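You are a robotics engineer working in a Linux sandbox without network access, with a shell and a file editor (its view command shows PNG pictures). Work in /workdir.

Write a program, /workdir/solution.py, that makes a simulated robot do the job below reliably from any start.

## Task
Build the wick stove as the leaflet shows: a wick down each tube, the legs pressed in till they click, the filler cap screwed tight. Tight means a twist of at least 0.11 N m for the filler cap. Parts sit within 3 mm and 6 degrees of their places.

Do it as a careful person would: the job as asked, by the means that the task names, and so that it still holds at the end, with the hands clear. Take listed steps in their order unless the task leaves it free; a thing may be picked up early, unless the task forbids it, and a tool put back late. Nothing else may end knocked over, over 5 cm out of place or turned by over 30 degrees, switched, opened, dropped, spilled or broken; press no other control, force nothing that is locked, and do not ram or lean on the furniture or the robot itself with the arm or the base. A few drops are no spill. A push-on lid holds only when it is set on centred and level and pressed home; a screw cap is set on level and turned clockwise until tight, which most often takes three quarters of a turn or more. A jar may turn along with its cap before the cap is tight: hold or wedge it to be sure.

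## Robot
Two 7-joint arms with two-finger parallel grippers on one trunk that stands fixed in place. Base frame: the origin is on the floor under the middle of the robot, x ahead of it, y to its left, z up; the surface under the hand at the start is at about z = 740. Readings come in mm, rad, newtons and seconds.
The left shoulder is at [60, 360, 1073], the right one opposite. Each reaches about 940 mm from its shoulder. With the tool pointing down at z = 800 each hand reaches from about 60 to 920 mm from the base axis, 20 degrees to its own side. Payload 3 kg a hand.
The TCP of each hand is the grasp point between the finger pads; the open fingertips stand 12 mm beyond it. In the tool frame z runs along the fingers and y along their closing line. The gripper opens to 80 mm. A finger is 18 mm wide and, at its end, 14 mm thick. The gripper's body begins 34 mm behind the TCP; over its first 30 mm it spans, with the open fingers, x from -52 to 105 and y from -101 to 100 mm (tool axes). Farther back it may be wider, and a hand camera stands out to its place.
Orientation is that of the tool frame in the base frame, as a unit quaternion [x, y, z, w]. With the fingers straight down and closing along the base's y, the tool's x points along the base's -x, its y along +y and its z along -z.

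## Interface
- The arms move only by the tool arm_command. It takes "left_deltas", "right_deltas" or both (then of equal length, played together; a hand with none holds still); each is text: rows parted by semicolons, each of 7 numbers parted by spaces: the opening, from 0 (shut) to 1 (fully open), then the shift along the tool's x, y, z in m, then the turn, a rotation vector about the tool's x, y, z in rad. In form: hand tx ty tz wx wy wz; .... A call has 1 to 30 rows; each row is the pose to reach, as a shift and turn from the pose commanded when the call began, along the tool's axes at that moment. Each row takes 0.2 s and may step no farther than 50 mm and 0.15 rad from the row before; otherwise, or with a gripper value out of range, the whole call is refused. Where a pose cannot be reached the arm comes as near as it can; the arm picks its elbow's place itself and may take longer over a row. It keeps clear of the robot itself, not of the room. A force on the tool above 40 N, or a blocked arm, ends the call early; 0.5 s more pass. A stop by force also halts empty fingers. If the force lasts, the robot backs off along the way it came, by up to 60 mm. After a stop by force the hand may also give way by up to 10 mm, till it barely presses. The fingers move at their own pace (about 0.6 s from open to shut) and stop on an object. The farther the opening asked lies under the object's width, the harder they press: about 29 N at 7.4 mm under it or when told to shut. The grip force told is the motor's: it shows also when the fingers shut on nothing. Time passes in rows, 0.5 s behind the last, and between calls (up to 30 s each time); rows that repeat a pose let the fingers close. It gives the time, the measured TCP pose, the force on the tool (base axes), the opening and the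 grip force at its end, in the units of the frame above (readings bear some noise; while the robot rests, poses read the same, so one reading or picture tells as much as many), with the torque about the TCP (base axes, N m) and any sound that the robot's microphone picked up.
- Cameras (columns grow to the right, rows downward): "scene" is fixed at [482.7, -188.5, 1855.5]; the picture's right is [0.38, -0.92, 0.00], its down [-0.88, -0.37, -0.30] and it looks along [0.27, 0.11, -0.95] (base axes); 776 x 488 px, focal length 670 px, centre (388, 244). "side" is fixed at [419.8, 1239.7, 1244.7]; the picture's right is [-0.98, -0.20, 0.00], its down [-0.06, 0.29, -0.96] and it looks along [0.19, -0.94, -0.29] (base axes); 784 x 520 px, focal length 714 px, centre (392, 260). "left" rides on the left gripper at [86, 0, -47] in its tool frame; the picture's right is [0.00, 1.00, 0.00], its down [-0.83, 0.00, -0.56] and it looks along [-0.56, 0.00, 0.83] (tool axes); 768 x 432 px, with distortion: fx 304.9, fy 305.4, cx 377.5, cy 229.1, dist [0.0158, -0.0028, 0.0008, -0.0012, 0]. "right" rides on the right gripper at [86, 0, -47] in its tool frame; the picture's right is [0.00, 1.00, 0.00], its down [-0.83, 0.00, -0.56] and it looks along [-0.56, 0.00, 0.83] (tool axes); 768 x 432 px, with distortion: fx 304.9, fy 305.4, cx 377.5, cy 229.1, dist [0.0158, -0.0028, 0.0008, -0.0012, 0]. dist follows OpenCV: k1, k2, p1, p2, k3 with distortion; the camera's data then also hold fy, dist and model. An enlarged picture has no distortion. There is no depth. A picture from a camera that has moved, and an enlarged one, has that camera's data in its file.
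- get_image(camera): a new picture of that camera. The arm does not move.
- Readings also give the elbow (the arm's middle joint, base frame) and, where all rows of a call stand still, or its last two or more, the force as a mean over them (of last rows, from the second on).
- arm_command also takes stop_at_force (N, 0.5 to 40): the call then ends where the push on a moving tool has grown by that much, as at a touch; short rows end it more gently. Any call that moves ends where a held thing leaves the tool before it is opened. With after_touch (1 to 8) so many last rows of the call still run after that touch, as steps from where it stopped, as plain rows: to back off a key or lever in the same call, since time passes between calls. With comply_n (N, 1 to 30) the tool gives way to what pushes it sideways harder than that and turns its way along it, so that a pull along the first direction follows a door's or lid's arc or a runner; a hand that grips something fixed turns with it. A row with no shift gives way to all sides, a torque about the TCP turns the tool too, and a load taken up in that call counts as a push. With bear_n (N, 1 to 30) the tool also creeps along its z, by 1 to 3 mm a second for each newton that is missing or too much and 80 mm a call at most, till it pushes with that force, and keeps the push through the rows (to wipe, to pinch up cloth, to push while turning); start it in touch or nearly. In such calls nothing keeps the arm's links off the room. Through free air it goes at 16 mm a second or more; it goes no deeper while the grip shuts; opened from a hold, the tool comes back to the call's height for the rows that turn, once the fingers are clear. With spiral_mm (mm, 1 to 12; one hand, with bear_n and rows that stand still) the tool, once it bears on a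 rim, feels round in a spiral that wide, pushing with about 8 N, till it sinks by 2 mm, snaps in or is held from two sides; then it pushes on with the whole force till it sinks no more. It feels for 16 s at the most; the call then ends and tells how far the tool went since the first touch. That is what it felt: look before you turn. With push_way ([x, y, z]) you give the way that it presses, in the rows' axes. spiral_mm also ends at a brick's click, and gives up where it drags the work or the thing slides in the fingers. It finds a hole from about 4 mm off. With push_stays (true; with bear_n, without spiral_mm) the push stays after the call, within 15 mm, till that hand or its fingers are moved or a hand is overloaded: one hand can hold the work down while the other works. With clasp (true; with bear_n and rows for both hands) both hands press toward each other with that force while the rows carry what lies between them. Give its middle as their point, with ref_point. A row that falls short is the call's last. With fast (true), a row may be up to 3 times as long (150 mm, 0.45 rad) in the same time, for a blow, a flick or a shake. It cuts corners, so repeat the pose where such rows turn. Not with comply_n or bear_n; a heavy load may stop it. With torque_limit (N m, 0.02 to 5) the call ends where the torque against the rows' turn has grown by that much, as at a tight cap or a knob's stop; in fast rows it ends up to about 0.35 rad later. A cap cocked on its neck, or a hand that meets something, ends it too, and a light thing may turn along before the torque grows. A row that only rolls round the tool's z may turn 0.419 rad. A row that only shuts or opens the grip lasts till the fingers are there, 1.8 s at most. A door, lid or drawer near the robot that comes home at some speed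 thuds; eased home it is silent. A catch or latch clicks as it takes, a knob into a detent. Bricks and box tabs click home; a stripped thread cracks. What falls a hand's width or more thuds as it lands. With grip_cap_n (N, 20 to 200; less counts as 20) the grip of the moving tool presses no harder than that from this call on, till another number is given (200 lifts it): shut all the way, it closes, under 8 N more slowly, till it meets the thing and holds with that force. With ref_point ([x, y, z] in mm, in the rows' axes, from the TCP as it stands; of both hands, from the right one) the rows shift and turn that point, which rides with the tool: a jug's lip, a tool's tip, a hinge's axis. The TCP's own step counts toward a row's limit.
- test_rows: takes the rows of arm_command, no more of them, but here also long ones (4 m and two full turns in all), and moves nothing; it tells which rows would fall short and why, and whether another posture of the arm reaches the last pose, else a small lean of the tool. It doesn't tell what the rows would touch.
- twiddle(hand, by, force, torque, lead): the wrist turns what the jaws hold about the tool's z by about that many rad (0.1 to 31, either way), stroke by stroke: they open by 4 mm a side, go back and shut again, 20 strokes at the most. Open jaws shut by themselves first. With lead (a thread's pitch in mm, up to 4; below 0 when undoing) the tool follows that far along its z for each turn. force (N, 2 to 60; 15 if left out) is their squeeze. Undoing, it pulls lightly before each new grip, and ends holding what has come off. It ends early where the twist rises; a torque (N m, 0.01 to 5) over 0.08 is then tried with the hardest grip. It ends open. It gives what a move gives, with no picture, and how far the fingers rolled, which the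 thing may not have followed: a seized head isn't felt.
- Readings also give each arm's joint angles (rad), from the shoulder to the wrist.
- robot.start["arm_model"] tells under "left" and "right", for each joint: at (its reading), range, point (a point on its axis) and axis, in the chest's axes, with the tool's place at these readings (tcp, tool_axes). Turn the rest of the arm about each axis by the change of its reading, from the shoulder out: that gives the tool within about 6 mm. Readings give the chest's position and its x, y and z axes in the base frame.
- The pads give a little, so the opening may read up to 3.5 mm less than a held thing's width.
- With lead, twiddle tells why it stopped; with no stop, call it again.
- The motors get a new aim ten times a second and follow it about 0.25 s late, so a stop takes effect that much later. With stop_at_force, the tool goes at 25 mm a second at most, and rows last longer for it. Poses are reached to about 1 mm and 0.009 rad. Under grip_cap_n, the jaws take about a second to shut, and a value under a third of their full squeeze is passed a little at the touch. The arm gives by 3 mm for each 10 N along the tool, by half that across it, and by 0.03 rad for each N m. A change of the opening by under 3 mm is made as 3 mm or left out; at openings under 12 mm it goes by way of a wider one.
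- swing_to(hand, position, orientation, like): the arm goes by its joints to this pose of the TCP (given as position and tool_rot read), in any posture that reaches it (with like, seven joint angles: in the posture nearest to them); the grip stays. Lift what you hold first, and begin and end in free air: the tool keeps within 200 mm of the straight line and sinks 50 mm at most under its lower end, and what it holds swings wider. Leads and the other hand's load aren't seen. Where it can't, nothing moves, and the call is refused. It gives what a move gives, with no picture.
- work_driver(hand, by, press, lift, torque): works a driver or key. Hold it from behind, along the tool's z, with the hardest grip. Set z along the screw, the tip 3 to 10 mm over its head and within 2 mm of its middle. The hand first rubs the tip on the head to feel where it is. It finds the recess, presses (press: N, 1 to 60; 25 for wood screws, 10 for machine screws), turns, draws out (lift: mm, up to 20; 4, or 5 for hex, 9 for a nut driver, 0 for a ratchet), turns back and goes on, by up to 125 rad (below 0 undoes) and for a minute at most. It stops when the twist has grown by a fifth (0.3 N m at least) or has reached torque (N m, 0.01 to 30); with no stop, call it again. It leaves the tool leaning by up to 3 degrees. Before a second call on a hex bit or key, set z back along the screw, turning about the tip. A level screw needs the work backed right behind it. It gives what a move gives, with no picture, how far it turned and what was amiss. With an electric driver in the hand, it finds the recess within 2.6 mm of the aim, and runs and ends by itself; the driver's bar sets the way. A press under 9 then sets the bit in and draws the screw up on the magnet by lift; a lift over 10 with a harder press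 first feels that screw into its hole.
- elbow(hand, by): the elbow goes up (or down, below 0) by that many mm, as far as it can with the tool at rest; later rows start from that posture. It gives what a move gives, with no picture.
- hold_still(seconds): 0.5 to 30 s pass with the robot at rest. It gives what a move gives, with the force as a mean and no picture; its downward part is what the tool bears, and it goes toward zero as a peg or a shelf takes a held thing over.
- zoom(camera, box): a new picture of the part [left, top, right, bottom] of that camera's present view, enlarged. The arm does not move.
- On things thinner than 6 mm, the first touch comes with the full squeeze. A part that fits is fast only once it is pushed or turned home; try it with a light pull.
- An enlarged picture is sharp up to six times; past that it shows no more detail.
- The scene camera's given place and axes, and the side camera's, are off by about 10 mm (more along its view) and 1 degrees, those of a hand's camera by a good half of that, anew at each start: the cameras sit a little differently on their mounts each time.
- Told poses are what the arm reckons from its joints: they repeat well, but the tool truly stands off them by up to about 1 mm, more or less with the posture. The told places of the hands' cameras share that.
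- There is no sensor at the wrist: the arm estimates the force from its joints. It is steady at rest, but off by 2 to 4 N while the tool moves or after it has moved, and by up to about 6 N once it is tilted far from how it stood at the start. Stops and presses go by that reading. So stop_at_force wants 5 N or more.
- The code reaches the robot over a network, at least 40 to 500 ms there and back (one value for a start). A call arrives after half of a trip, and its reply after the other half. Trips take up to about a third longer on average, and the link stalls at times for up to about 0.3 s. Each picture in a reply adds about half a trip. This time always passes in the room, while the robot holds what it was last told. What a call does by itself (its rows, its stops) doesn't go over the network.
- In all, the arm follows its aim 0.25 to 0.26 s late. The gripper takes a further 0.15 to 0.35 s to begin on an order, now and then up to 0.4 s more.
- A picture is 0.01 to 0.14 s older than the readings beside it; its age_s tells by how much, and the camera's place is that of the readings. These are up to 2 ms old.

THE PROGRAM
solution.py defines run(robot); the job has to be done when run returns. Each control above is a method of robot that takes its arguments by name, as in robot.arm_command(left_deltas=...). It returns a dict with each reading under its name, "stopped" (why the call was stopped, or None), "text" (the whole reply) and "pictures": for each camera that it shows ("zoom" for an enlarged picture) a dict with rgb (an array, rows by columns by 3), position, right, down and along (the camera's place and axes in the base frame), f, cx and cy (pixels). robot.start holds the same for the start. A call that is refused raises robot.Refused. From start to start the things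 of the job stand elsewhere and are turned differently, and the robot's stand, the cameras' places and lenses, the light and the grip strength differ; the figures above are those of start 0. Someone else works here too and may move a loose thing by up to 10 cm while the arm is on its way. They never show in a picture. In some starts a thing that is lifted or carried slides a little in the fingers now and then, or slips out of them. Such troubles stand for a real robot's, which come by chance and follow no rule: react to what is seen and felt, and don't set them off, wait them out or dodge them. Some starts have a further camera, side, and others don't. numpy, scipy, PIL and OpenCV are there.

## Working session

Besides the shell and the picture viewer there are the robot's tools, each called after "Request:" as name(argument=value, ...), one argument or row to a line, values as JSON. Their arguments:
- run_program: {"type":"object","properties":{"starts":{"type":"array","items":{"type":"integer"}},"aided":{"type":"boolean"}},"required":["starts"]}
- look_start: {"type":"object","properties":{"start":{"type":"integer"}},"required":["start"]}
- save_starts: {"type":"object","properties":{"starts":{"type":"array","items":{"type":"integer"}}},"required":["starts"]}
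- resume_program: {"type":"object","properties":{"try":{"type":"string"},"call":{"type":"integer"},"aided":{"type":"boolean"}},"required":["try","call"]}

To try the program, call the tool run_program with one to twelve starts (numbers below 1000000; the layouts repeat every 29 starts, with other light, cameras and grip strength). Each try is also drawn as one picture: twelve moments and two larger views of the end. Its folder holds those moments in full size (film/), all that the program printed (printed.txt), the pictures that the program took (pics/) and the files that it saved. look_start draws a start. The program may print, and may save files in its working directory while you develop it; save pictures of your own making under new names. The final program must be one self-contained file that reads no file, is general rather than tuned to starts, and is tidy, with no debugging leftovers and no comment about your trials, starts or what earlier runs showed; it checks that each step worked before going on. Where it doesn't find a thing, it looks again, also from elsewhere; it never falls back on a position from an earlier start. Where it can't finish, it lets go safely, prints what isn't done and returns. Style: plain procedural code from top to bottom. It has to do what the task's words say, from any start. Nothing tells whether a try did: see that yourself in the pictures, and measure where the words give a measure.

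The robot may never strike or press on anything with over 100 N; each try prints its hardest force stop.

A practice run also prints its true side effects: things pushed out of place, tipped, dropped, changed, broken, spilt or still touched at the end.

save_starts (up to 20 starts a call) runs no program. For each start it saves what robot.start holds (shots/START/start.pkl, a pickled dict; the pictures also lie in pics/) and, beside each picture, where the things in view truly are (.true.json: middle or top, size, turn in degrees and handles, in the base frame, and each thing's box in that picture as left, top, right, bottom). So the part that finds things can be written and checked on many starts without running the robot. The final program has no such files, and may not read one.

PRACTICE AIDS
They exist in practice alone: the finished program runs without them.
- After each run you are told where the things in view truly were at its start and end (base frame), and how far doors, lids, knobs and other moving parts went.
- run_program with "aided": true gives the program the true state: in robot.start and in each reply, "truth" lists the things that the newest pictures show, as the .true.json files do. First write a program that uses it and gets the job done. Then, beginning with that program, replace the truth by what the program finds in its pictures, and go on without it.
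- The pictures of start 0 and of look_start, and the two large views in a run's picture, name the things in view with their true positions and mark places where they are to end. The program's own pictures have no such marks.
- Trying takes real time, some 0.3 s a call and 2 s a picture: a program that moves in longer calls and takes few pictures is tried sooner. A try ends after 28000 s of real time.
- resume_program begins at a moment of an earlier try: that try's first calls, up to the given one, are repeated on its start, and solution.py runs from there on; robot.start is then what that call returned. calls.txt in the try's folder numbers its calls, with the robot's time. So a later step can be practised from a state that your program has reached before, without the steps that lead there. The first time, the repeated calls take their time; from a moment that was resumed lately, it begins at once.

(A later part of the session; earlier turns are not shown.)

```bash
cd /workdir && ls && wc -l src/*.py && cat src/g_plan.py
```

```text
__pycache__
build.sh
dev
final.py
pics
runs
shots
solution.py
src
src_v1
start0
tmp
tools
   92 src/a_geom.py
   85 src/b_model.py
  122 src/c_world.py
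  208 src/d_arm.py
  285 src/e_sight.py
  146 src/f_look.py
  223 src/g_plan.py
  258 src/h_job.py
   68 src/z_dev.py
 1487 total


# ---------------------------------------------------------------- choosing grips and places

def grips_across(radius, height, tilts):
    """Grips on a round part. The steep ones are for when it lies on its side, and keep the fingertips within it."""
    grips = []
    for tilt in tilts:
        depth = 12 * abs(np.sin(np.radians(tilt))) + 9 * abs(np.cos(np.radians(tilt)))
        back = max(0, depth - radius - 0.7) if abs(tilt) > 36 else 0
        grips.append(tool_pose((-np.sign(tilt) * back, 0, height), 0, tilt))
    return grips


WICKS = [f'wick {i + 1}' for i in range(6)]
LEGS = [f'leg {i + 1}' for i in range(3)]
ORDER = ['cap', *WICKS, 'small sleeve', 'large sleeve', *LEGS, 'ring']
ALL_ROUND = upright(yaw=np.radians(range(0, 360, 10)))
STEEP = (-45, -55, -70, -90)
# width: what the jaws read on it. opening: how wide they come to it. grips: tool poses on it, the best first.
# seats: where it ends on the tank. above: how far over its seat it is let go. entry: how far it goes in till there.
# slack: how much higher it may stop and still be in.
PARTS = {
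    'tank': dict(width=47, opening=64, grips=[tool_pose((0, 0, 110.2 + tilt / 9), 0, tilt) for tilt in (0, 12, 25)]),
    'cap': dict(width=31, opening=46, seats=[upright(97, 0, 71.7)], above=5.6, entry=9, slack=2.5,
                grips=grips_across(16, 14, [0]) + grips_across(16, 17, (15, 30)) + grips_across(16, 24, (0, 15, 30))
                + grips_across(16, 21, [53]) + grips_across(16, 16, STEEP)),
    'wick': dict(width=7, opening=22, seats=[upright(x, y, 50) for x, y in TUBES], above=25, entry=21, slack=10,
                 grips=grips_across(4, 50, (20, 10, 30, 0)) + grips_across(4, 52, STEEP)),
    'small sleeve': dict(width=55, opening=72, seats=[upright(z=95)], above=0, entry=18, slack=3,
                         grips=grips_across(28, 50, (20, 10, 30, 0)) + grips_across(28, 52, STEEP)),
    'large sleeve': dict(width=4, opening=15, seats=[upright(z=95)], above=0, entry=18, slack=3,
                         grips=[tool_pose((0, y, 64), 0, tilt) for tilt in (20, 30, 36, 0, -40) for y in (-55.3, 55.3)]),
    'leg': dict(width=11, opening=26, seats=[upright(x, y, 50.5) for x, y in SOCKETS], above=0, entry=20, slack=10,
                grips=grips_across(5.5, 100, (20, 10, 30)) + grips_across(5.5, 105, STEEP)
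                + grips_across(5.5, 80, STEEP)),
    'ring': dict(width=5, opening=22, seats=[upright(z=168.3)], above=0, entry=14, slack=3,
                 grips=[tool_pose((56, 0, 21), np.pi, tilt) for tilt in (10, 0, 20, 30)]
                 + [tool_pose((56, 0, 21), 0, tilt) for tilt in (0, -15, 20)]),
}
BLOCKS = {'wick': ('wick block', WICK_HOLES), 'leg': ('leg block', LEG_HOLES)}


def turns(name):
    """The turns about its own axis that leave a part looking the same."""
    return ALL_ROUND[::12] if name == 'ring' else ALL_ROUND


def alike(name):
    return combined(turns(name), ends(name)[:2 if kind(name) in ('wick', 'large sleeve') else 1])


def vacant(name, holder, places):
    others = [things[other][1] for other in held_by(holder) if kind(other) == kind(name) and other != name]
    return np.array([place for place in places if all(length((place - other)[:2, 3]) > 10 for other in others)])


def free_seats(name):
    return vacant(name, 'tank', PARTS[kind(name)]['seats'])


def free_holes(name):
    block, holes = BLOCKS[kind(name)]
    return block, vacant(name, block, [upright(x, y, 6) for x, y in holes])


def obstacle_maps(name):
    return height_map(name, 2), height_map(name, 12)


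def pose_costs(hand, poses, maps, opening, limit=np.inf):
    """How awkward or cramped each tool pose is: infinite where it cannot be taken, or is no better than the limit."""
    spare = -np.maximum(overreach(hand, poses), overreach(hand, raised(poses, 70)))
    tip, flange = (SIDES[hand] * (poses[:, 1, 3] - back * poses[:, 1, 2]) for back in (0, 207))
    plain = easy(hand, poses)
    costs = 0.3 * (20 - spare).clip(0) + np.where(plain, 20, 5) * sideways(hand, poses)
    costs += np.where(plain, 0.02 * abs(lean_and_swivel(hand, poses)[1]), 40) + 60 * abs(poses[:, 2, 1])
    costs += 20 * (0.3 - abs(wrist_bend(hand, poses))).clip(0)
    for pose in shunned:
        costs += 30 * ((apart(pose, poses) < 20) & (angle_between(pose, poses) < 0.4))
    open_ = (spare > 2) & (poses[:, 2, 2] < -0.4) & (abs(poses[:, 2, 1]) < 0.55) & (costs < limit)
    open_ &= (np.minimum(tip, flange) > -200) & (flange < np.maximum(tip + 10, 480))
    tight, roomy = (clearance(heights, apply(poses[open_], hand_points(opening))) for heights in maps)
    costs[open_] += np.where(tight > -2, 8 * (3 - tight).clip(0) + 0.5 * (10 - roomy).clip(0, 20), np.inf)
    costs[~open_] = np.inf
    odd = ~plain & (costs < limit)
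    if odd.any():
        angles, _, reached = postures(hand, poses[odd])
        wrists = arm_layout(hand, angles)[0][:, 4, None] + box_points((-60, 60), (-60, 60), (-80, -80), 10)
        costs[odd] += np.where(reached & (clearance(maps[1], wrists) > 0), 15 * (0.6 - angles[:, 5]).clip(0), np.inf)
    return np.where(costs < limit, costs, np.inf)


def table_spots(name):
    """A few free spots on the table that are handy for the arms, each with every heading."""
    spots = grid(range(600, 841, 40), range(-400, 441, 40), TABLE)
    spots = spots[clearance(height_map(name, 2 * int(length(skin(name)).max() / 2) + 16), spots[:, None]) > -1]
    spots = spots[np.argsort(length(spots - middle(name)) + length(spots - (650, 0, TABLE)))[:30:2]]
    return combined(frame(spots), ALL_ROUND[::2])


def resting(name, slopes):
    """Poses of a part that leans by these slopes and just touches the ground."""
    poses = sloped(slopes)
    return raised(poses, -apply(poses, skin(name))[..., 2].min(-1)) @ inverse(centre_of(name))


def destinations(name, maps):
    """Holders and places for a part, the best first: its seats, standing elsewhere, lying where it can be stood up."""
    part = PARTS[kind(name)]
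    yield 'tank', combined(raised(free_seats(name), part['above']), alike(name))
    if kind(name) in BLOCKS:
        block, holes = free_holes(name)
        yield block, combined(holes, alike(name))
    else:
        yield 'room', combined(table_spots(name), combined(resting(name, (0, 18, -18)), alike(name)[:2]))
    spots, righting = table_spots(name), resting(name, [-90]) @ part['grips'][-len(STEEP)]
    if name not in ('ring', 'large sleeve') and len(spots):
        costs = np.min([pose_costs(hand, spots @ righting, maps, part['opening']) for hand in SIDES], 0)
        leeway = {'cap': 7, 'small sleeve': 28}.get(name, 0)
        lying = combined(resting(name, np.unique([0, leeway, -leeway]) - 90), ALL_ROUND[::18])
        yield 'room', combined(spots[costs < costs.min() + 8], lying)


def plan(name):
    """Choose a hand and a grip that suit both where the part is and where it goes next. Give these and that place."""
    part, maps = PARTS[kind(name)], obstacle_maps(name)
    for holder, places in destinations(name, maps):
        least, best = np.inf, None
        for hand in sorted(SIDES, key=lambda side: side != nearer_hand(middle(name))) if len(places) else []:
            for rank, grip in enumerate(combined(ends(name), part['grips'])):
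                handicap = rank % len(part['grips']) + max(0, -middle(name)[1] * SIDES[hand] / 15)
                poses = where(name) @ turns(name) @ grip
                taking = handicap + pose_costs(hand, poses, maps, part['opening'], least - handicap)
                taking[poses[:, 2, 0] < -0.3] = np.inf
                if taking.min() < least:
                    setting = pose_costs(hand, where(holder) @ places @ grip, maps, part['opening'], least - taking.min())
                    if setting.min() < np.inf:
                        least, best = taking.min() + setting.min(), (hand, turns(name)[taking.argmin()], grip)
        if best:
            hand, turn, grip = best
            note(name, where(name) @ turn)
            return hand, grip, holder, places
    return None


def way_out(name):
    """The shifts, one after the other, by which a cramped part slides into the open. A lying one goes lengthwise."""
    axis, heights = where(name)[:3, 2], height_map(name)
    points = apply(where(name) @ centre_of(name), skin(name))
    turns_off = upright(yaw=np.radians([0, 8, -8, 180, 188, 172])) if abs(axis[2]) < 0.9 else ALL_ROUND
    ways = turns_off[:, :3, :3] @ unit(axis * (1, 1, 0) + (1e-3, 0, 0))
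    shifts = ways[:, None] * np.arange(0, 121, 5)[:, None]
    gaps, x, y = clearance(heights, points + shifts[..., None, :]), *cells(points + shifts[..., None, :]).T
    distances = 2 * cv2.distanceTransform(np.uint8(heights < points[:, 2].min() + 4), cv2.DIST_L2, 5)
    worth = distances[y, x].clip(0, 50).mean(0).T - 0.05 * length(shifts) - 0.6 * gaps.clip(0) / (1 + len(shunned))
    middles = middle(name) + shifts
    worth -= 0.5 * ((570 - middles[..., 0]).clip(0) + (length(middles[..., :2]) - 830).clip(0))
    worth[(gaps > min(0, gaps[0, 0]) - 2).cumprod(1) == 0] = worth[:, :3] = -np.inf
    way, step = np.unravel_index(worth.argmax(), worth.shape)
    return shifts[way, :step + 1]


def plan_drag(name):
    """A hand, a tool pose in which its shut fingertips press on a part, and the shifts that drag it into the open."""
    shifts, maps, (_, _, _, radius, bottom, top) = way_out(name), obstacle_maps(name), SHAPES[kind(name)]['solids'][0]
    if abs(where(name)[2, 2]) < 0.9:
        spots = apply(where(name), np.outer(np.linspace(bottom + 5, top - 5, 5), UP)) + radius * UP
    else:
        spots = apply(where(name), thinned(circle(0, 0, top if where(name)[2, 2] > 0 else bottom, radius - 9), 5)[:, :3])
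    tools = combined(ALL_ROUND[::2], [tool_pose((0, 0, 0), 0, tilt) for tilt in (0, 15, 30, -15)])
    poses = combined(frame(spots), combined(tools, frame(grid((0, 7, -7), (0, 11, -11), -12))))
    handicaps = length(apply(poses, [(0, 0, 12)])[:, 0] - middle(name)) / 10 + 10 * abs(poses[:, 2, 0])
    least, best = np.inf, None
    for hand in SIDES if len(shifts) > 1 else []:
        costs = handicaps.copy()
        for shift in thinned(shifts, 4):
            open_ = costs < least
            costs[open_] += pose_costs(hand, frame(shift - UP) @ poses[open_], maps, 0) / 4 if open_.any() else 0
        if costs.min() < least:
            least, best = costs.min(), (hand, poses[costs.argmin()], shifts)
    return best


def stretch(tanks):
    """By how much the boss or the farthest open seat would lie beyond easy reach, for each of these poses of the tank."""
    excess = [np.min([length(tanks[..., :2, 3] - shoulder(hand)[:2]) for hand in SIDES], 0) - 790]
    for name in set(ORDER) - set(held_by('tank')):
        base = shoulder(nearer_hand(middle(name)))[:2]
        handy = {'cap': 770, 'ring': 770, 'leg': 825}.get(kind(name), 830)
        excess += [length((tanks @ seat)[..., :2, 3] - base) - handy for seat in free_seats(name)]
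    return np.max(excess, 0)


def tank_spots():
    """The poses to which the tank can be slid without meeting anything, the best first."""
    here = where('tank')
    others = np.vstack([outline(name) for name in held_by('room')])[::2, :2]
    others = others[length(others - here[:2, 3]) > 121]
    spots = poses_around(here, 240, 10)
    spots = spots[spots[:, 0, 3] >= min(690, here[0, 3] - 1)]
    gaps = np.array([length(here[:2, 3] + share * (spots[:, None, :2, 3] - here[:2, 3]) - others).min(1) - 120
                     for share in np.linspace(0, 1, 9)])
    spots = combined(spots[gaps.min(0) >= min(20, gaps[0, 0] - 1)], ALL_ROUND)
    effort = length(spots[:, :2, 3] - here[:2, 3]) + 60 * length(spots[:, :2, 0] - here[:2, 0])
    if things['cap'][0] == 'room':
        effort += 10 * np.maximum(0, 180 - length(spots[:, :2, 3] - where('cap')[:2, 3]))
    return spots[np.argsort(20 * stretch(spots).clip(-8) + effort)]


def plan_slide(spot):
    """A hand, a grip on the boss, and the poses through which these take the tank as far as they can toward the spot."""
    here, shares = where('tank'), np.linspace(0, 1, 31)
    track = frame(np.outer(shares, (spot - here)[:3, 3])) @ here @ upright(yaw=shares * yaw_of(inverse(here) @ spot))
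    grips = combined(ALL_ROUND, PARTS['tank']['grips'])
    poses, least, best = combined(track, grips), np.inf, None
    for hand in SIDES:
        steps = (easy(hand, poses) & (overreach(hand, poses) < -4)).reshape(len(track), -1).cumprod(0).sum(0)
        costs = pose_costs(hand, here @ grips, obstacle_maps(None), PARTS['tank']['opening'])
        costs += np.where(steps > 4, 15 * grips[:, 2, 0] - steps, np.inf)
        if costs.min() < least:
            least, best = costs.min(), (hand, grips[costs.argmin()], track[1:steps[costs.argmin()]])
    return best
```

```bash
cd /workdir && cat src/h_job.py
```

```text
# ---------------------------------------------------------------- handling parts

def grasp(robot, hand, name, grip):
    """Close the fingers on a thing. Tell False, with nothing held, if it turns out to have been moved."""
    part, stand = PARTS[kind(name)], name if things[name][0] == 'room' else things[name][0]
    aims[:] = [where(name) @ grip]
    way = where(name)[:3, 2] * -np.sign(grip[2, 2]) if name == 'large sleeve' else UP
    back = frame(way * ((outline(name) - aims[0][:3, 3]) @ way + 24).max())
    make_way(robot, hand)
    travel(robot, hand, aloft(hand, back @ where(name) @ grip), part['opening'])
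    if not look(robot, hand, stand):
        return False
    move(robot, hand, back @ where(name) @ grip, 15)
    if stand != 'tank' and not look(robot, hand, stand):
        return False
    feel(robot, hand, where(name) @ grip, 8)
    if apart(where(hand), where(name) @ grip) < 4 and abs(set_jaws(robot, hand, 0) - part['width']) < 2.5:
        return True
    set_jaws(robot, hand, part['opening'])
    move(robot, hand, back @ where(hand), 10)
    if name != 'tank':
        lose(name)
    raise Trouble(f'the fingers did not get hold of the {name}')


def drag(robot, name):
    """Draw a part that the fingers cannot get round into the open, under the shut fingertips."""
    choice = plan_drag(name)
    if not choice:
        raise Trouble(f'no hand gets at the {name}')
    hand, pose, shifts = choice
    aims[:] = [pose]
    make_way(robot, hand)
    travel(robot, hand, raised(pose, 15), 1)
    feel(robot, hand, raised(pose, -3), 6)
    note(name, frame(shifts[-1]) @ where(name), 'nowhere')
    command(robot, hand, frame(shifts - 2.5 * UP) @ where(hand), stop_at_force=20)
    rise(robot, hand)


def pick(robot, name):
    """Lift a part. Give the hand that has it, and the holder and places that this grip suits."""
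    for _ in range(6):
        choice = plan(name)
        if not choice:
            drag(robot, name)
            raise Trouble(f'the {name} was too cramped to grip')
        hand, grip, holder, places = choice
        if grasp(robot, hand, name, grip):
            note(name, where(name), hand)
            heard.clear()
            move(robot, hand, raised(where(hand), 30), 10)
            rise(robot, hand)
            measure_held(robot, hand, name)
            return hand, holder, places
    raise Trouble(f'the {name} does not stay put')


def set_in(robot, hand, name, holder, places):
    """Lower the held part into the handiest of these places, trying a little to each side if it catches."""
    part, misses = PARTS[kind(name)], 0
    for _ in range(8):
        goals = where(holder) @ places @ inverse(things[name][1])
        costs = pose_costs(hand, raised(goals, 2), obstacle_maps(name), part['opening'])
        if costs.min() == np.inf:
            raise Trouble(f'the place for the {name} is out of reach')
        best = np.argmin(costs - 10 * (angle_between(goals, where(hand)) < 0.08))
        aims[:] = [goals[best]]
        travel(robot, hand, raised(goals[best], part['entry'] + 35))
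        if measure_held(robot, hand, name) and (holder == 'room' or look(robot, hand, holder)):
            nudge = upright(*polar(0.8 * np.sqrt(misses), 137.5 * misses))
            goal = nudge @ where(holder) @ places[best] @ inverse(things[name][1])
            move(robot, hand, raised(goal, part['entry'] + 8), 8)
            feel(robot, hand, raised(goal, -3))
            if where(hand)[2, 3] < goal[2, 3] + part['slack'] or 'snap' in heard or holder == 'room':
                return places[best]
            misses += 1
    raise Trouble(f'the {name} does not go in')


def let_go(robot, hand, name):
    set_jaws(robot, hand, PARTS[kind(name)]['opening'])
    rise(robot, hand)


def leave(robot, hand, name, holder, place):
    """Let go of a part that has been set in. One set down leaning on the table has to be looked for again."""
    things[name] = 'nowhere' if holder == 'room' and place[2, 2] < 0.99 else holder, place
    if kind(name) == 'leg' and holder == 'tank':
        press(robot, hand)
    let_go(robot, hand, name)


def press(robot, hand):
    """Push the held leg down, harder each time, until it clicks."""
    for force in (15, 22, 30, 36):
        if 'snap' not in heard:
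            feel(robot, hand, raised(where(hand), -0.7 * force), force)


def grasp_on_tank(robot, name, grips, sweep=0):
    """Take hold of a part on the tank by the handiest of these grips that leaves room to roll by sweep."""
    for _ in range(6):
        poses, maps, opening = where(name) @ grips, obstacle_maps(name), PARTS[kind(name)]['width'] + 9
        costs = {hand: sum(pose_costs(hand, poses @ upright(yaw=roll), maps, opening) for roll in (0, sweep / 2, sweep))
                 + apart(where(hand), poses) / 30 for hand in SIDES}
        hand = min(SIDES, key=lambda side: costs[side].min())
        if costs[hand].min() < np.inf and grasp(robot, hand, name, grips[costs[hand].argmin()]):
            return hand
    raise Trouble(f'no hand gets at the {name} on the tank')


def screw_cap(robot):
    """Turn the cap clockwise, a quarter turn a grip, until three grips in a row stall at twice the twist asked for."""
    things['cap'] = 'tank', raised(PARTS['cap']['seats'][0], PARTS['cap']['above'])
    hand = grasp_on_tank(robot, 'cap', ALL_ROUND[::18] @ tool_pose((0, 0, 19), np.pi / 4, 0), np.pi / 2)
    start, turned, stalls, lead = where(hand), 0, 0, 3 / (2 * np.pi)
    for _ in range(20):
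        before, angles = where(hand), np.linspace(0.13, 1.57, 12)
        stopped = command(robot, hand, raised(before, -angles * lead) @ upright(yaw=angles), torque_limit=0.25)
        turn = yaw_of(inverse(before) @ where(hand))
        set_jaws(robot, hand, 40)
        turned, stalls = turned + turn, stalls + 1 if stopped and turn < 0.4 else 0
        if stalls == 3 or turned > 20:
            rise(robot, hand)
            return
        move(robot, hand, raised(start, -min(2.5, turned * lead)))
        set_jaws(robot, hand, 0)
    raise Trouble('the cap does not get tight')


def bring_tank_near(robot):
    """Slide and turn the tank by its boss until every open seat is within easy reach."""
    for _ in range(6):
        if stretch(where('tank')) < 10 or 'small sleeve' in held_by('tank'):
            return
        spot = tank_spots()[0]
        slide = stretch(where('tank')) > stretch(spot) + 15 and plan_slide(spot)
        if not slide:
            return
        hand, grip, track = slide
        if grasp(robot, hand, 'tank', grip):
            command(robot, hand, track @ grip)
            moved = where(hand) @ inverse(grip)
            note('tank', upright(*moved[:2, 3], TABLE, yaw_of(moved)))
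            let_go(robot, hand, 'tank')
            look(robot, hand, 'tank')


# ---------------------------------------------------------------- the job

def survey(robot):
    """Find the tank, calibrate the cameras on it, and find whatever else is missing and may stand on the table."""
    find(robot, ['tank'])
    if 'tank' not in known():
        raise Trouble('the tank is nowhere to be seen')
    for hand in SIDES:
        if hand not in mounts:
            calibrate(robot, hand)
    find(robot, [name for name in held_by('nowhere') if where(name)[2, 3] < TABLE + 2 and where(name)[2, 2] > 0.99])


def nearest(name, holder, places):
    places = combined(places, alike(name))
    poses = where(holder) @ places
    return places[np.argmin(length(middle(name, poses) - middle(name)) + angle_between(poses, where(name)))]


def recover(robot, name):
    """Find a part that is not where it was thought to be. It may have dropped into its seat or back into its block."""
    if things[name][0] != 'nowhere':
        raise Trouble(f'the {things[name][0]} is nowhere to be seen')
    seats = raised(nearest(name, 'tank', free_seats(name)), (0, 3, 6) if name == 'cap' else [0])
    if length(middle(name)[:2] - middle(name, where('tank') @ seats[0])[:2]) < 15 and sits(robot, name, seats):
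        return
    homes = [('tank', free_seats(name))] + ([free_holes(name)] if kind(name) in BLOCKS else [])
    holes = np.vstack([where(holder) @ places for holder, places in homes])
    find_fallen(robot, name, combined(holes, raised(np.eye(4), range(0, 45, 4))))
    for holder, places in homes:
        if off_place(name, holder, nearest(name, holder, places)) < 2.5:
            things[name] = holder, nearest(name, holder, places)


def fit_part(robot, name):
    """Take a part to its seat and make sure of it. Tell False if it could only be set down better for now."""
    if name not in known():
        recover(robot, name)
    if things[name][0] != 'tank':
        bring_tank_near(robot)
        hand, holder, places = pick(robot, name)
        leave(robot, hand, name, holder, set_in(robot, hand, name, holder, places))
        if holder != 'tank':
            return False
    if name == 'cap':
        screw_cap(robot)
    if kind(name) == 'leg' and 'snap' not in heard:
        hand = grasp_on_tank(robot, name, combined(ALL_ROUND, PARTS['leg']['grips'][:2]))
        press(robot, hand)
        let_go(robot, hand, name)
    if not sits(robot, name, [nearest(name, 'tank', free_seats(name))]) or kind(name) == 'leg' and 'snap' not in heard:
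        raise Trouble(f'the {name} is not home')
    return True


def set_aside(robot, hand, name):
    """Put a held part down out of the way; failing that, lower it until it touches."""
    for holder, places in list(destinations(name, obstacle_maps(name)))[1:]:
        try:
            if held_by(hand) and len(places):
                leave(robot, hand, name, holder, set_in(robot, hand, name, holder, places))
        except (Trouble, robot.Refused) as trouble:
            print(trouble)
    if held_by(hand):
        feel(robot, hand, raised(where(hand), TABLE - 3 - outline(name)[:, 2].min()))
        lose(name)
        let_go(robot, hand, name)


def free_hands(robot):
    for hand in SIDES:
        for name in held_by(hand):
            set_aside(robot, hand, name)
        if not openings[hand]:
            set_jaws(robot, hand, min(80, readings[hand + '_width'] + 12))
        rise(robot, hand)


def run(robot):
    for record in (mounts, heard, aims, shunned):
        record.clear()
    readings.update(robot.start)
    openings.update(left=80, right=80)
    things.update({name: ('nowhere', upright(700, 0, TABLE)) for name in SHAPES if name not in BLOCKS})
    things.update({name: ('wick block', upright(x, y, 6)) for name, (x, y) in zip(WICKS, WICK_HOLES)})
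    things.update({name: ('leg block', upright(x, y, 6)) for name, (x, y) in zip(LEGS, LEG_HOLES)})
    todo, tries = list(ORDER), dict.fromkeys(ORDER, 0)
    while todo and tries[todo[0]] < 12:
        tries[todo[0]] += 1
        try:
            free_hands(robot)
            survey(robot)
            if fit_part(robot, todo[0]):
                tries[todo.pop(0)] = 0
                shunned.clear()
        except (Trouble, robot.Refused) as trouble:
            print(trouble)
            shunned.extend(aims)
            # The sleeves stand loose, so they are checked again after any trouble.
            todo = [name for name in ORDER if name in todo or name.endswith('sleeve')]
    try:
        free_hands(robot)
        for hand in SIDES:
            park(robot, hand)
    except (Trouble, robot.Refused) as trouble:
        print(trouble)
    print('Not done: ' + ', '.join(todo) if todo else 'The stove is built.')
```

```bash
cd /workdir && cat src/a_geom.py src/b_model.py src/c_world.py
```

```text
"""Builds the wick stove in the leaflet's order: filler cap, wicks, small sleeve, large sleeve, legs, pan ring.

Things are found and measured by fitting edge models to pictures from the hand cameras.
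Lengths are in mm. Poses are 4 x 4 matrices; many functions also take stacks of them.
"""
import cv2
import numpy as np
from scipy.ndimage import minimum_filter
from scipy.optimize import least_squares
from scipy.spatial.transform import Rotation

# ---------------------------------------------------------------- geometry

TABLE = 740.0
UP = np.array([0.0, 0.0, 1.0])


def frame(position=(0, 0, 0), turn=(0, 0, 0)):
    position, turn = np.broadcast_arrays(position, turn)
    pose = np.tile(np.eye(4), (*turn.shape[:-1], 1, 1))
    pose[..., :3, :3] = Rotation.from_rotvec(np.array(turn, float)).as_matrix()
    pose[..., :3, 3] = position
    return pose


def upright(x=0, y=0, z=0, yaw=0):
    return frame((x, y, z), np.multiply.outer(yaw, UP))


def sloped(degrees):
    return frame(turn=np.multiply.outer(np.radians(degrees), (0, 1, 0)))


def inverse(pose):
    return np.linalg.inv(pose)


def apply(pose, points):
    return np.asarray(points) @ pose[..., :3, :3].swapaxes(-1, -2) + pose[..., None, :3, 3]


def raised(pose, height):
    return frame(np.multiply.outer(height, UP)) @ pose


def length(vectors):
    return np.linalg.norm(vectors, axis=-1)


def unit(vectors):
    return vectors / (length(vectors)[..., None] + 1e-9)


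def yaw_of(pose):
    return np.arctan2(pose[..., 1, 0], pose[..., 0, 0])


def turn_of(pose):
    return Rotation.from_matrix(pose[..., :3, :3]).as_rotvec()


def apart(first, second):
    return length(first[..., :3, 3] - second[..., :3, 3])


def angle_between(first, second):
    return length(turn_of(inverse(first) @ second))


def polar(radius, degrees):
    return radius * np.cos(np.radians(degrees)), radius * np.sin(np.radians(degrees))


def combined(firsts, seconds):
    """Every pose of the first stack, followed by every pose of the second."""
    return (np.reshape(firsts, (-1, 1, 4, 4)) @ seconds).reshape(-1, 4, 4)


def thinned(rows, count):
    return rows[np.unique(np.linspace(0, len(rows) - 1, count).astype(int))]


def grid(xs, ys, zs):
    return np.stack(np.meshgrid(xs, ys, zs), -1).reshape(-1, 3)


def poses_around(pose, span, step, yaws=(0,), lifts=(0,)):
    steps = np.arange(-(span // step), span // step + 1) * step
    shifts = grid(steps, steps, lifts)[:, None]
    poses = np.tile(np.float32(upright(yaw=yaws) @ pose), (len(shifts), 1, 1, 1))
    poses[..., :3, 3] = pose[:3, 3] + shifts
    return poses.reshape(-1, 4, 4)


# ---------------------------------------------------------------- shapes
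# An edge is a row: point, tangent, and how far the outline stands off the point as seen by a camera.
# A solid is a tube along z: x, y, inner radius, outer radius, bottom, top.

def circle(x, y, z, radius):
    a = np.linspace(0, 2 * np.pi, int(8 * np.sqrt(radius)), endpoint=False)
    return np.c_[x + radius * np.cos(a), y + radius * np.sin(a), z + 0 * a, -np.sin(a), np.cos(a), 0 * a, 0 * a]


def line(start, end, aside=0.0):
    way = np.subtract(end, start)
    count = int(2 * np.sqrt(length(way)))
    along = (np.arange(count) + 0.5) / count
    return np.c_[start + along[:, None] * way, np.tile([*unit(way), aside], (count, 1))]


def flanks(x, y, radius, bottom, top):
    return np.vstack([line((x, y, bottom), (x, y, top), side * radius) for side in (1, -1)])


def rectangle(x, y, z):
    corners = [(x, y, z), (-x, y, z), (-x, -y, z), (x, -y, z)]
    return np.vstack([line(corners[i - 1], corners[i]) for i in range(4)])


def bevel(x, y, z, radius, lower_radius, depth):
    return np.vstack([circle(x, y, z, radius), circle(x, y, z - depth, lower_radius)])


def shape(height, edges, solids, repeats=0):
    """repeats is how often the shape looks the same in a full turn, or 0 if it is round."""
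    return dict(height=height, edges=np.vstack(edges), solids=solids, repeats=repeats)


TUBES = [polar(41, 30 + 60 * i) for i in range(6)]
SOCKETS = [polar(95, 60 + 120 * i) for i in range(3)]
WICK_HOLES = [(x, y) for x in (-40, 0, 40) for y in (-20, 20)]
LEG_HOLES = [(x, 0) for x in (-45, 0, 45)]
NECK = circle(97, 0, 85.3, 8.4)
SHAPES = {
    'tank': shape(
        104,
        [bevel(0, 0, 103.1, 62.5, 59.9, 0), circle(0, 0, 104, 21), bevel(0, 0, 50, 113, 119.7, 8.3),
         NECK, flanks(97, 0, 10.3, 52, 74)]
        + [bevel(x, y, 95.4, 6.5, 4.4, 2.3) for x, y in TUBES]
        + [bevel(x, y, 70.1, 7.8, 5.7, 2) for x, y in SOCKETS] + [circle(x, y, 70.1, 10.5) for x, y in SOCKETS],
        [(0, 0, 0, 119.7, 0, 41.7), (0, 0, 0, 113, 0, 50), (0, 0, 0, 62.5, 50, 93), (0, 0, 59, 62.5, 92, 103),
         (0, 0, 0, 23.5, 92, 101), (97, 0, 0, 10.3, 50, 85)] + [(x, y, 0, 10.5, 50, 68) for x, y in SOCKETS], 1),
    'ring': shape(
        31,
        [bevel(0, 0, 13, r, r, 3.8) for r in (84.2, 105.8)] + [bevel(x, y, 13.7, 3.6, 13.5, 13.5) for x, y in SOCKETS]
        + [line((*polar(43, a), z), (*polar(end, a), z), side)
           for a in (0, 120, 240) for side in (-2.4, 2.4) for z, end in ((15.1, 82), (29.7, 102))],
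        [(0, 0, 84.2, 105.8, 9.2, 13)] + [(x, y, 0, 13.5, 0, 13.7) for x, y in SOCKETS]
        + [(*polar(r, a), 0, 2.4, 15, 29.7) for a in (0, 120, 240) for r in range(42, 104, 4)], 3),
    'large sleeve': shape(
        70.4, [bevel(0, 0, z, 56.9, 53.7, 0) for z in (0, 70.4)] + [flanks(0, 0, 56.9, 0, 70)],
        [(0, 0, 53.7, 56.9, 0, 70.4)]),
    'leg block': shape(30, [rectangle(70, 28, 30)] + [circle(x, y, 30, 6.3) for x, y in LEG_HOLES], [], 2),
    'wick block': shape(26, [rectangle(62, 40, 26)] + [circle(x, y, 26, 5) for x, y in WICK_HOLES], [], 2),
    'small sleeve': shape(
        72, [bevel(0, 0, 69, 28, 28, 69), circle(0, 0, 0, 25), flanks(0, 0, 28, 0, 69)], [(0, 0, 0, 28, 0, 69)]),
    'cap': shape(
        22, [bevel(0, 0, 0, 16, 13.2, 0), circle(0, 0, 1.5, 11.6), bevel(0, 0, 22, 14, 15.9, 3),
             flanks(0, 0, 16.2, 1, 18)],
        [(0, 0, 0, 15.9, 1.5, 19), (0, 0, 13.2, 15.9, 0, 2), (0, 0, 0, 14, 18, 22)]),
    'wick': shape(
        63, [bevel(0, 0, 63, 3.1, 3.1, 63), flanks(0, 0, 4, 2, 46), flanks(0, 0, 4, 46, 61)],
        [(0, 0, 0, 4, 2, 61), (0, 0, 0, 3.1, 0, 63)]),
    'leg': shape(
        131, [bevel(0, 0, 117.5, 5.5, 5.5, 115.5), flanks(0, 0, 5.5, 2, 117), flanks(0, 0, 3, 118, 127)],
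        [(0, 0, 0, 5.5, 2, 117.5), (0, 0, 0, 3, 0, 130)]),
}
# Spots on a thing, and the bounds of their brightness (against the whole picture), redness and yellowness.
COLOURS = {
    'tank': (circle(0, 0, 50, 108), (0, -9, -9), (9, -0.2, 9)),
    'ring': (circle(0, 0, 13, 95), (0, -9, -9), (0.8, 0.22, 9)),
    'large sleeve': (circle(0, 0, 70.4, 55.3), (0.6, -0.25, -9), (9, 0.2, 9)),
    'small sleeve': (circle(0, 0, 70, 20), (0.6, -0.25, -9), (9, 0.16, 9)),
    'cap': (circle(0, 0, 21, 14), (0.4, 0.18, 0.45), (9, 9, 9)),
    'wick': (line((0, 0, 2), (0, 0, 61)), (0.8, -0.25, -9), (9, 0.16, 9)),
    'leg': (line((0, 0, 2), (0, 0, 117)), (0, -9, -9), (0.7, 9, 9)),
}


# ---------------------------------------------------------------- what is where

SIDES = {'left': 1, 'right': -1}
readings = {}  # the robot's newest readings
openings = {}  # hand: the opening asked of it
mounts = {}  # hand: how its camera sits off the place that the robot tells
things = {}  # name: (holder, pose in the holder); a holder is 'room', 'nowhere', a hand or another thing
heard = set()  # the sounds since a part was last lifted
aims = []  # the tool pose last aimed at
shunned = []  # the tool poses that led to trouble with the present part


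class Trouble(Exception):
    """A step did not work."""


def kind(name):
    return name.rstrip(' 123456')


def where(name):
    if name in ('room', 'nowhere'):
        return np.eye(4)
    if name in SIDES:
        return frame(readings[name + '_position'], Rotation.from_quat(readings[name + '_tool_rot']).as_rotvec())
    holder, pose = things[name]
    return where(holder) @ pose


def centre_of(name):
    return upright(z=SHAPES[kind(name)]['height'] / 2)


def middle(name, pose=None):
    return ((where(name) if pose is None else pose) @ centre_of(name))[..., :3, 3]


def ends(name):
    """A part's own axes, and the same turned end for end."""
    return centre_of(name) @ frame(turn=[(0, 0, 0), (np.pi, 0, 0)]) @ inverse(centre_of(name))


def note(name, pose, holder=None):
    holder = holder or things[name][0]
    things[name] = holder, inverse(where(holder)) @ frame(pose[:3, 3], turn_of(pose))


def lose(name):
    note(name, where(name), 'nowhere')


def held_by(holder):
    return [name for name in things if things[name][0] == holder]


def family(name):
    return [name] + [member for child in held_by(name) for member in family(child)]


def known():
    return [name for root in ('room', *SIDES) for name in family(root)[1:]]


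def outline(name):
    return np.vstack([apply(where(member), SHAPES[kind(member)]['edges'][:, :3]) for member in family(name)])


def skin(name):
    """Points all over a part, about its middle, on which it can come to rest."""
    points = np.vstack([circle(x, y, z, outer)[:, :3] for x, y, _, outer, bottom, top in SHAPES[kind(name)]['solids']
                        for z in np.linspace(bottom, top, 2 + int((top - bottom) / 14))])
    return apply(inverse(centre_of(name)), thinned(points, 400))


def cells(points):
    return np.round((points[..., :2] + (0, 1000)) / 2).clip(0, 999).astype(np.int32)


def height_map(skip=None, margin=0):
    """The top of whatever stands on the table, but for one thing, in cells of 2 mm and widened by margin."""
    heights = np.full((1000, 1000), TABLE, np.float32)
    for name in set(family('room')[1:]) - set(family(skip)):
        pose = where(name)
        pieces = [(apply(pose, bevel(x, y, top, outer, outer, top - bottom)[:, :3]), inner)
                  for x, y, inner, outer, bottom, top in SHAPES[kind(name)]['solids']]
        for points, inner in pieces or [(apply(pose, SHAPES[name]['edges'][:, :3]), 0)]:
            layer = np.zeros_like(heights)
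            cv2.fillConvexPoly(layer, cv2.convexHull(cells(points)), float(points[:, 2].max()))
            if inner and abs(pose[2, 2]) > 0.99:
                cv2.circle(layer, cells(points.mean(0)).tolist(), int(inner / 2), 0, -1)
            np.maximum(heights, layer, out=heights)
    return cv2.dilate(heights, cv2.getStructuringElement(cv2.MORPH_ELLIPSE, (margin + 1, margin + 1)))


def clearance(heights, points):
    """How far each set of points could sink before it meets the height map."""
    spots = cells(points)
    return (points[..., 2] - heights[spots[..., 1], spots[..., 0]]).min(-1)


def gap_under(name):
    return clearance(height_map(name), apply(where(name) @ centre_of(name), skin(name)))


def box_points(x, y, z, spacing):
    return grid(*[np.linspace(low, high, 2 + int((high - low) / spacing)) for low, high in (x, y, z)])


def hand_points(opening):
    """Points that fill the fingers, the gripper's body, the camera and the flange, in the tool's axes."""
    half = opening / 2
    finger = np.vstack([box_points((-9, 9), (half, half + 14), (-8, 12), 6),
                        box_points((-10, 10), (half, half + 20), (-18, -9), 8),
                        box_points((-11, 11), (half, half + 27), (-34, -19), 10)])
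    return np.vstack([finger, finger * (1, -1, 1),
                      box_points((-22, 22), (-101, 101), (-44, -34), 11),
                      box_points((-32, 32), (-101, 101), (-64, -54), 14),
                      box_points((-52, -20), (-35, 35), (-90, -47), 14),
                      box_points((35, 107), (-45, 45), (-78, -44), 14),
                      box_points((-55, 55), (-55, 55), (-200, -100), 30)])
```

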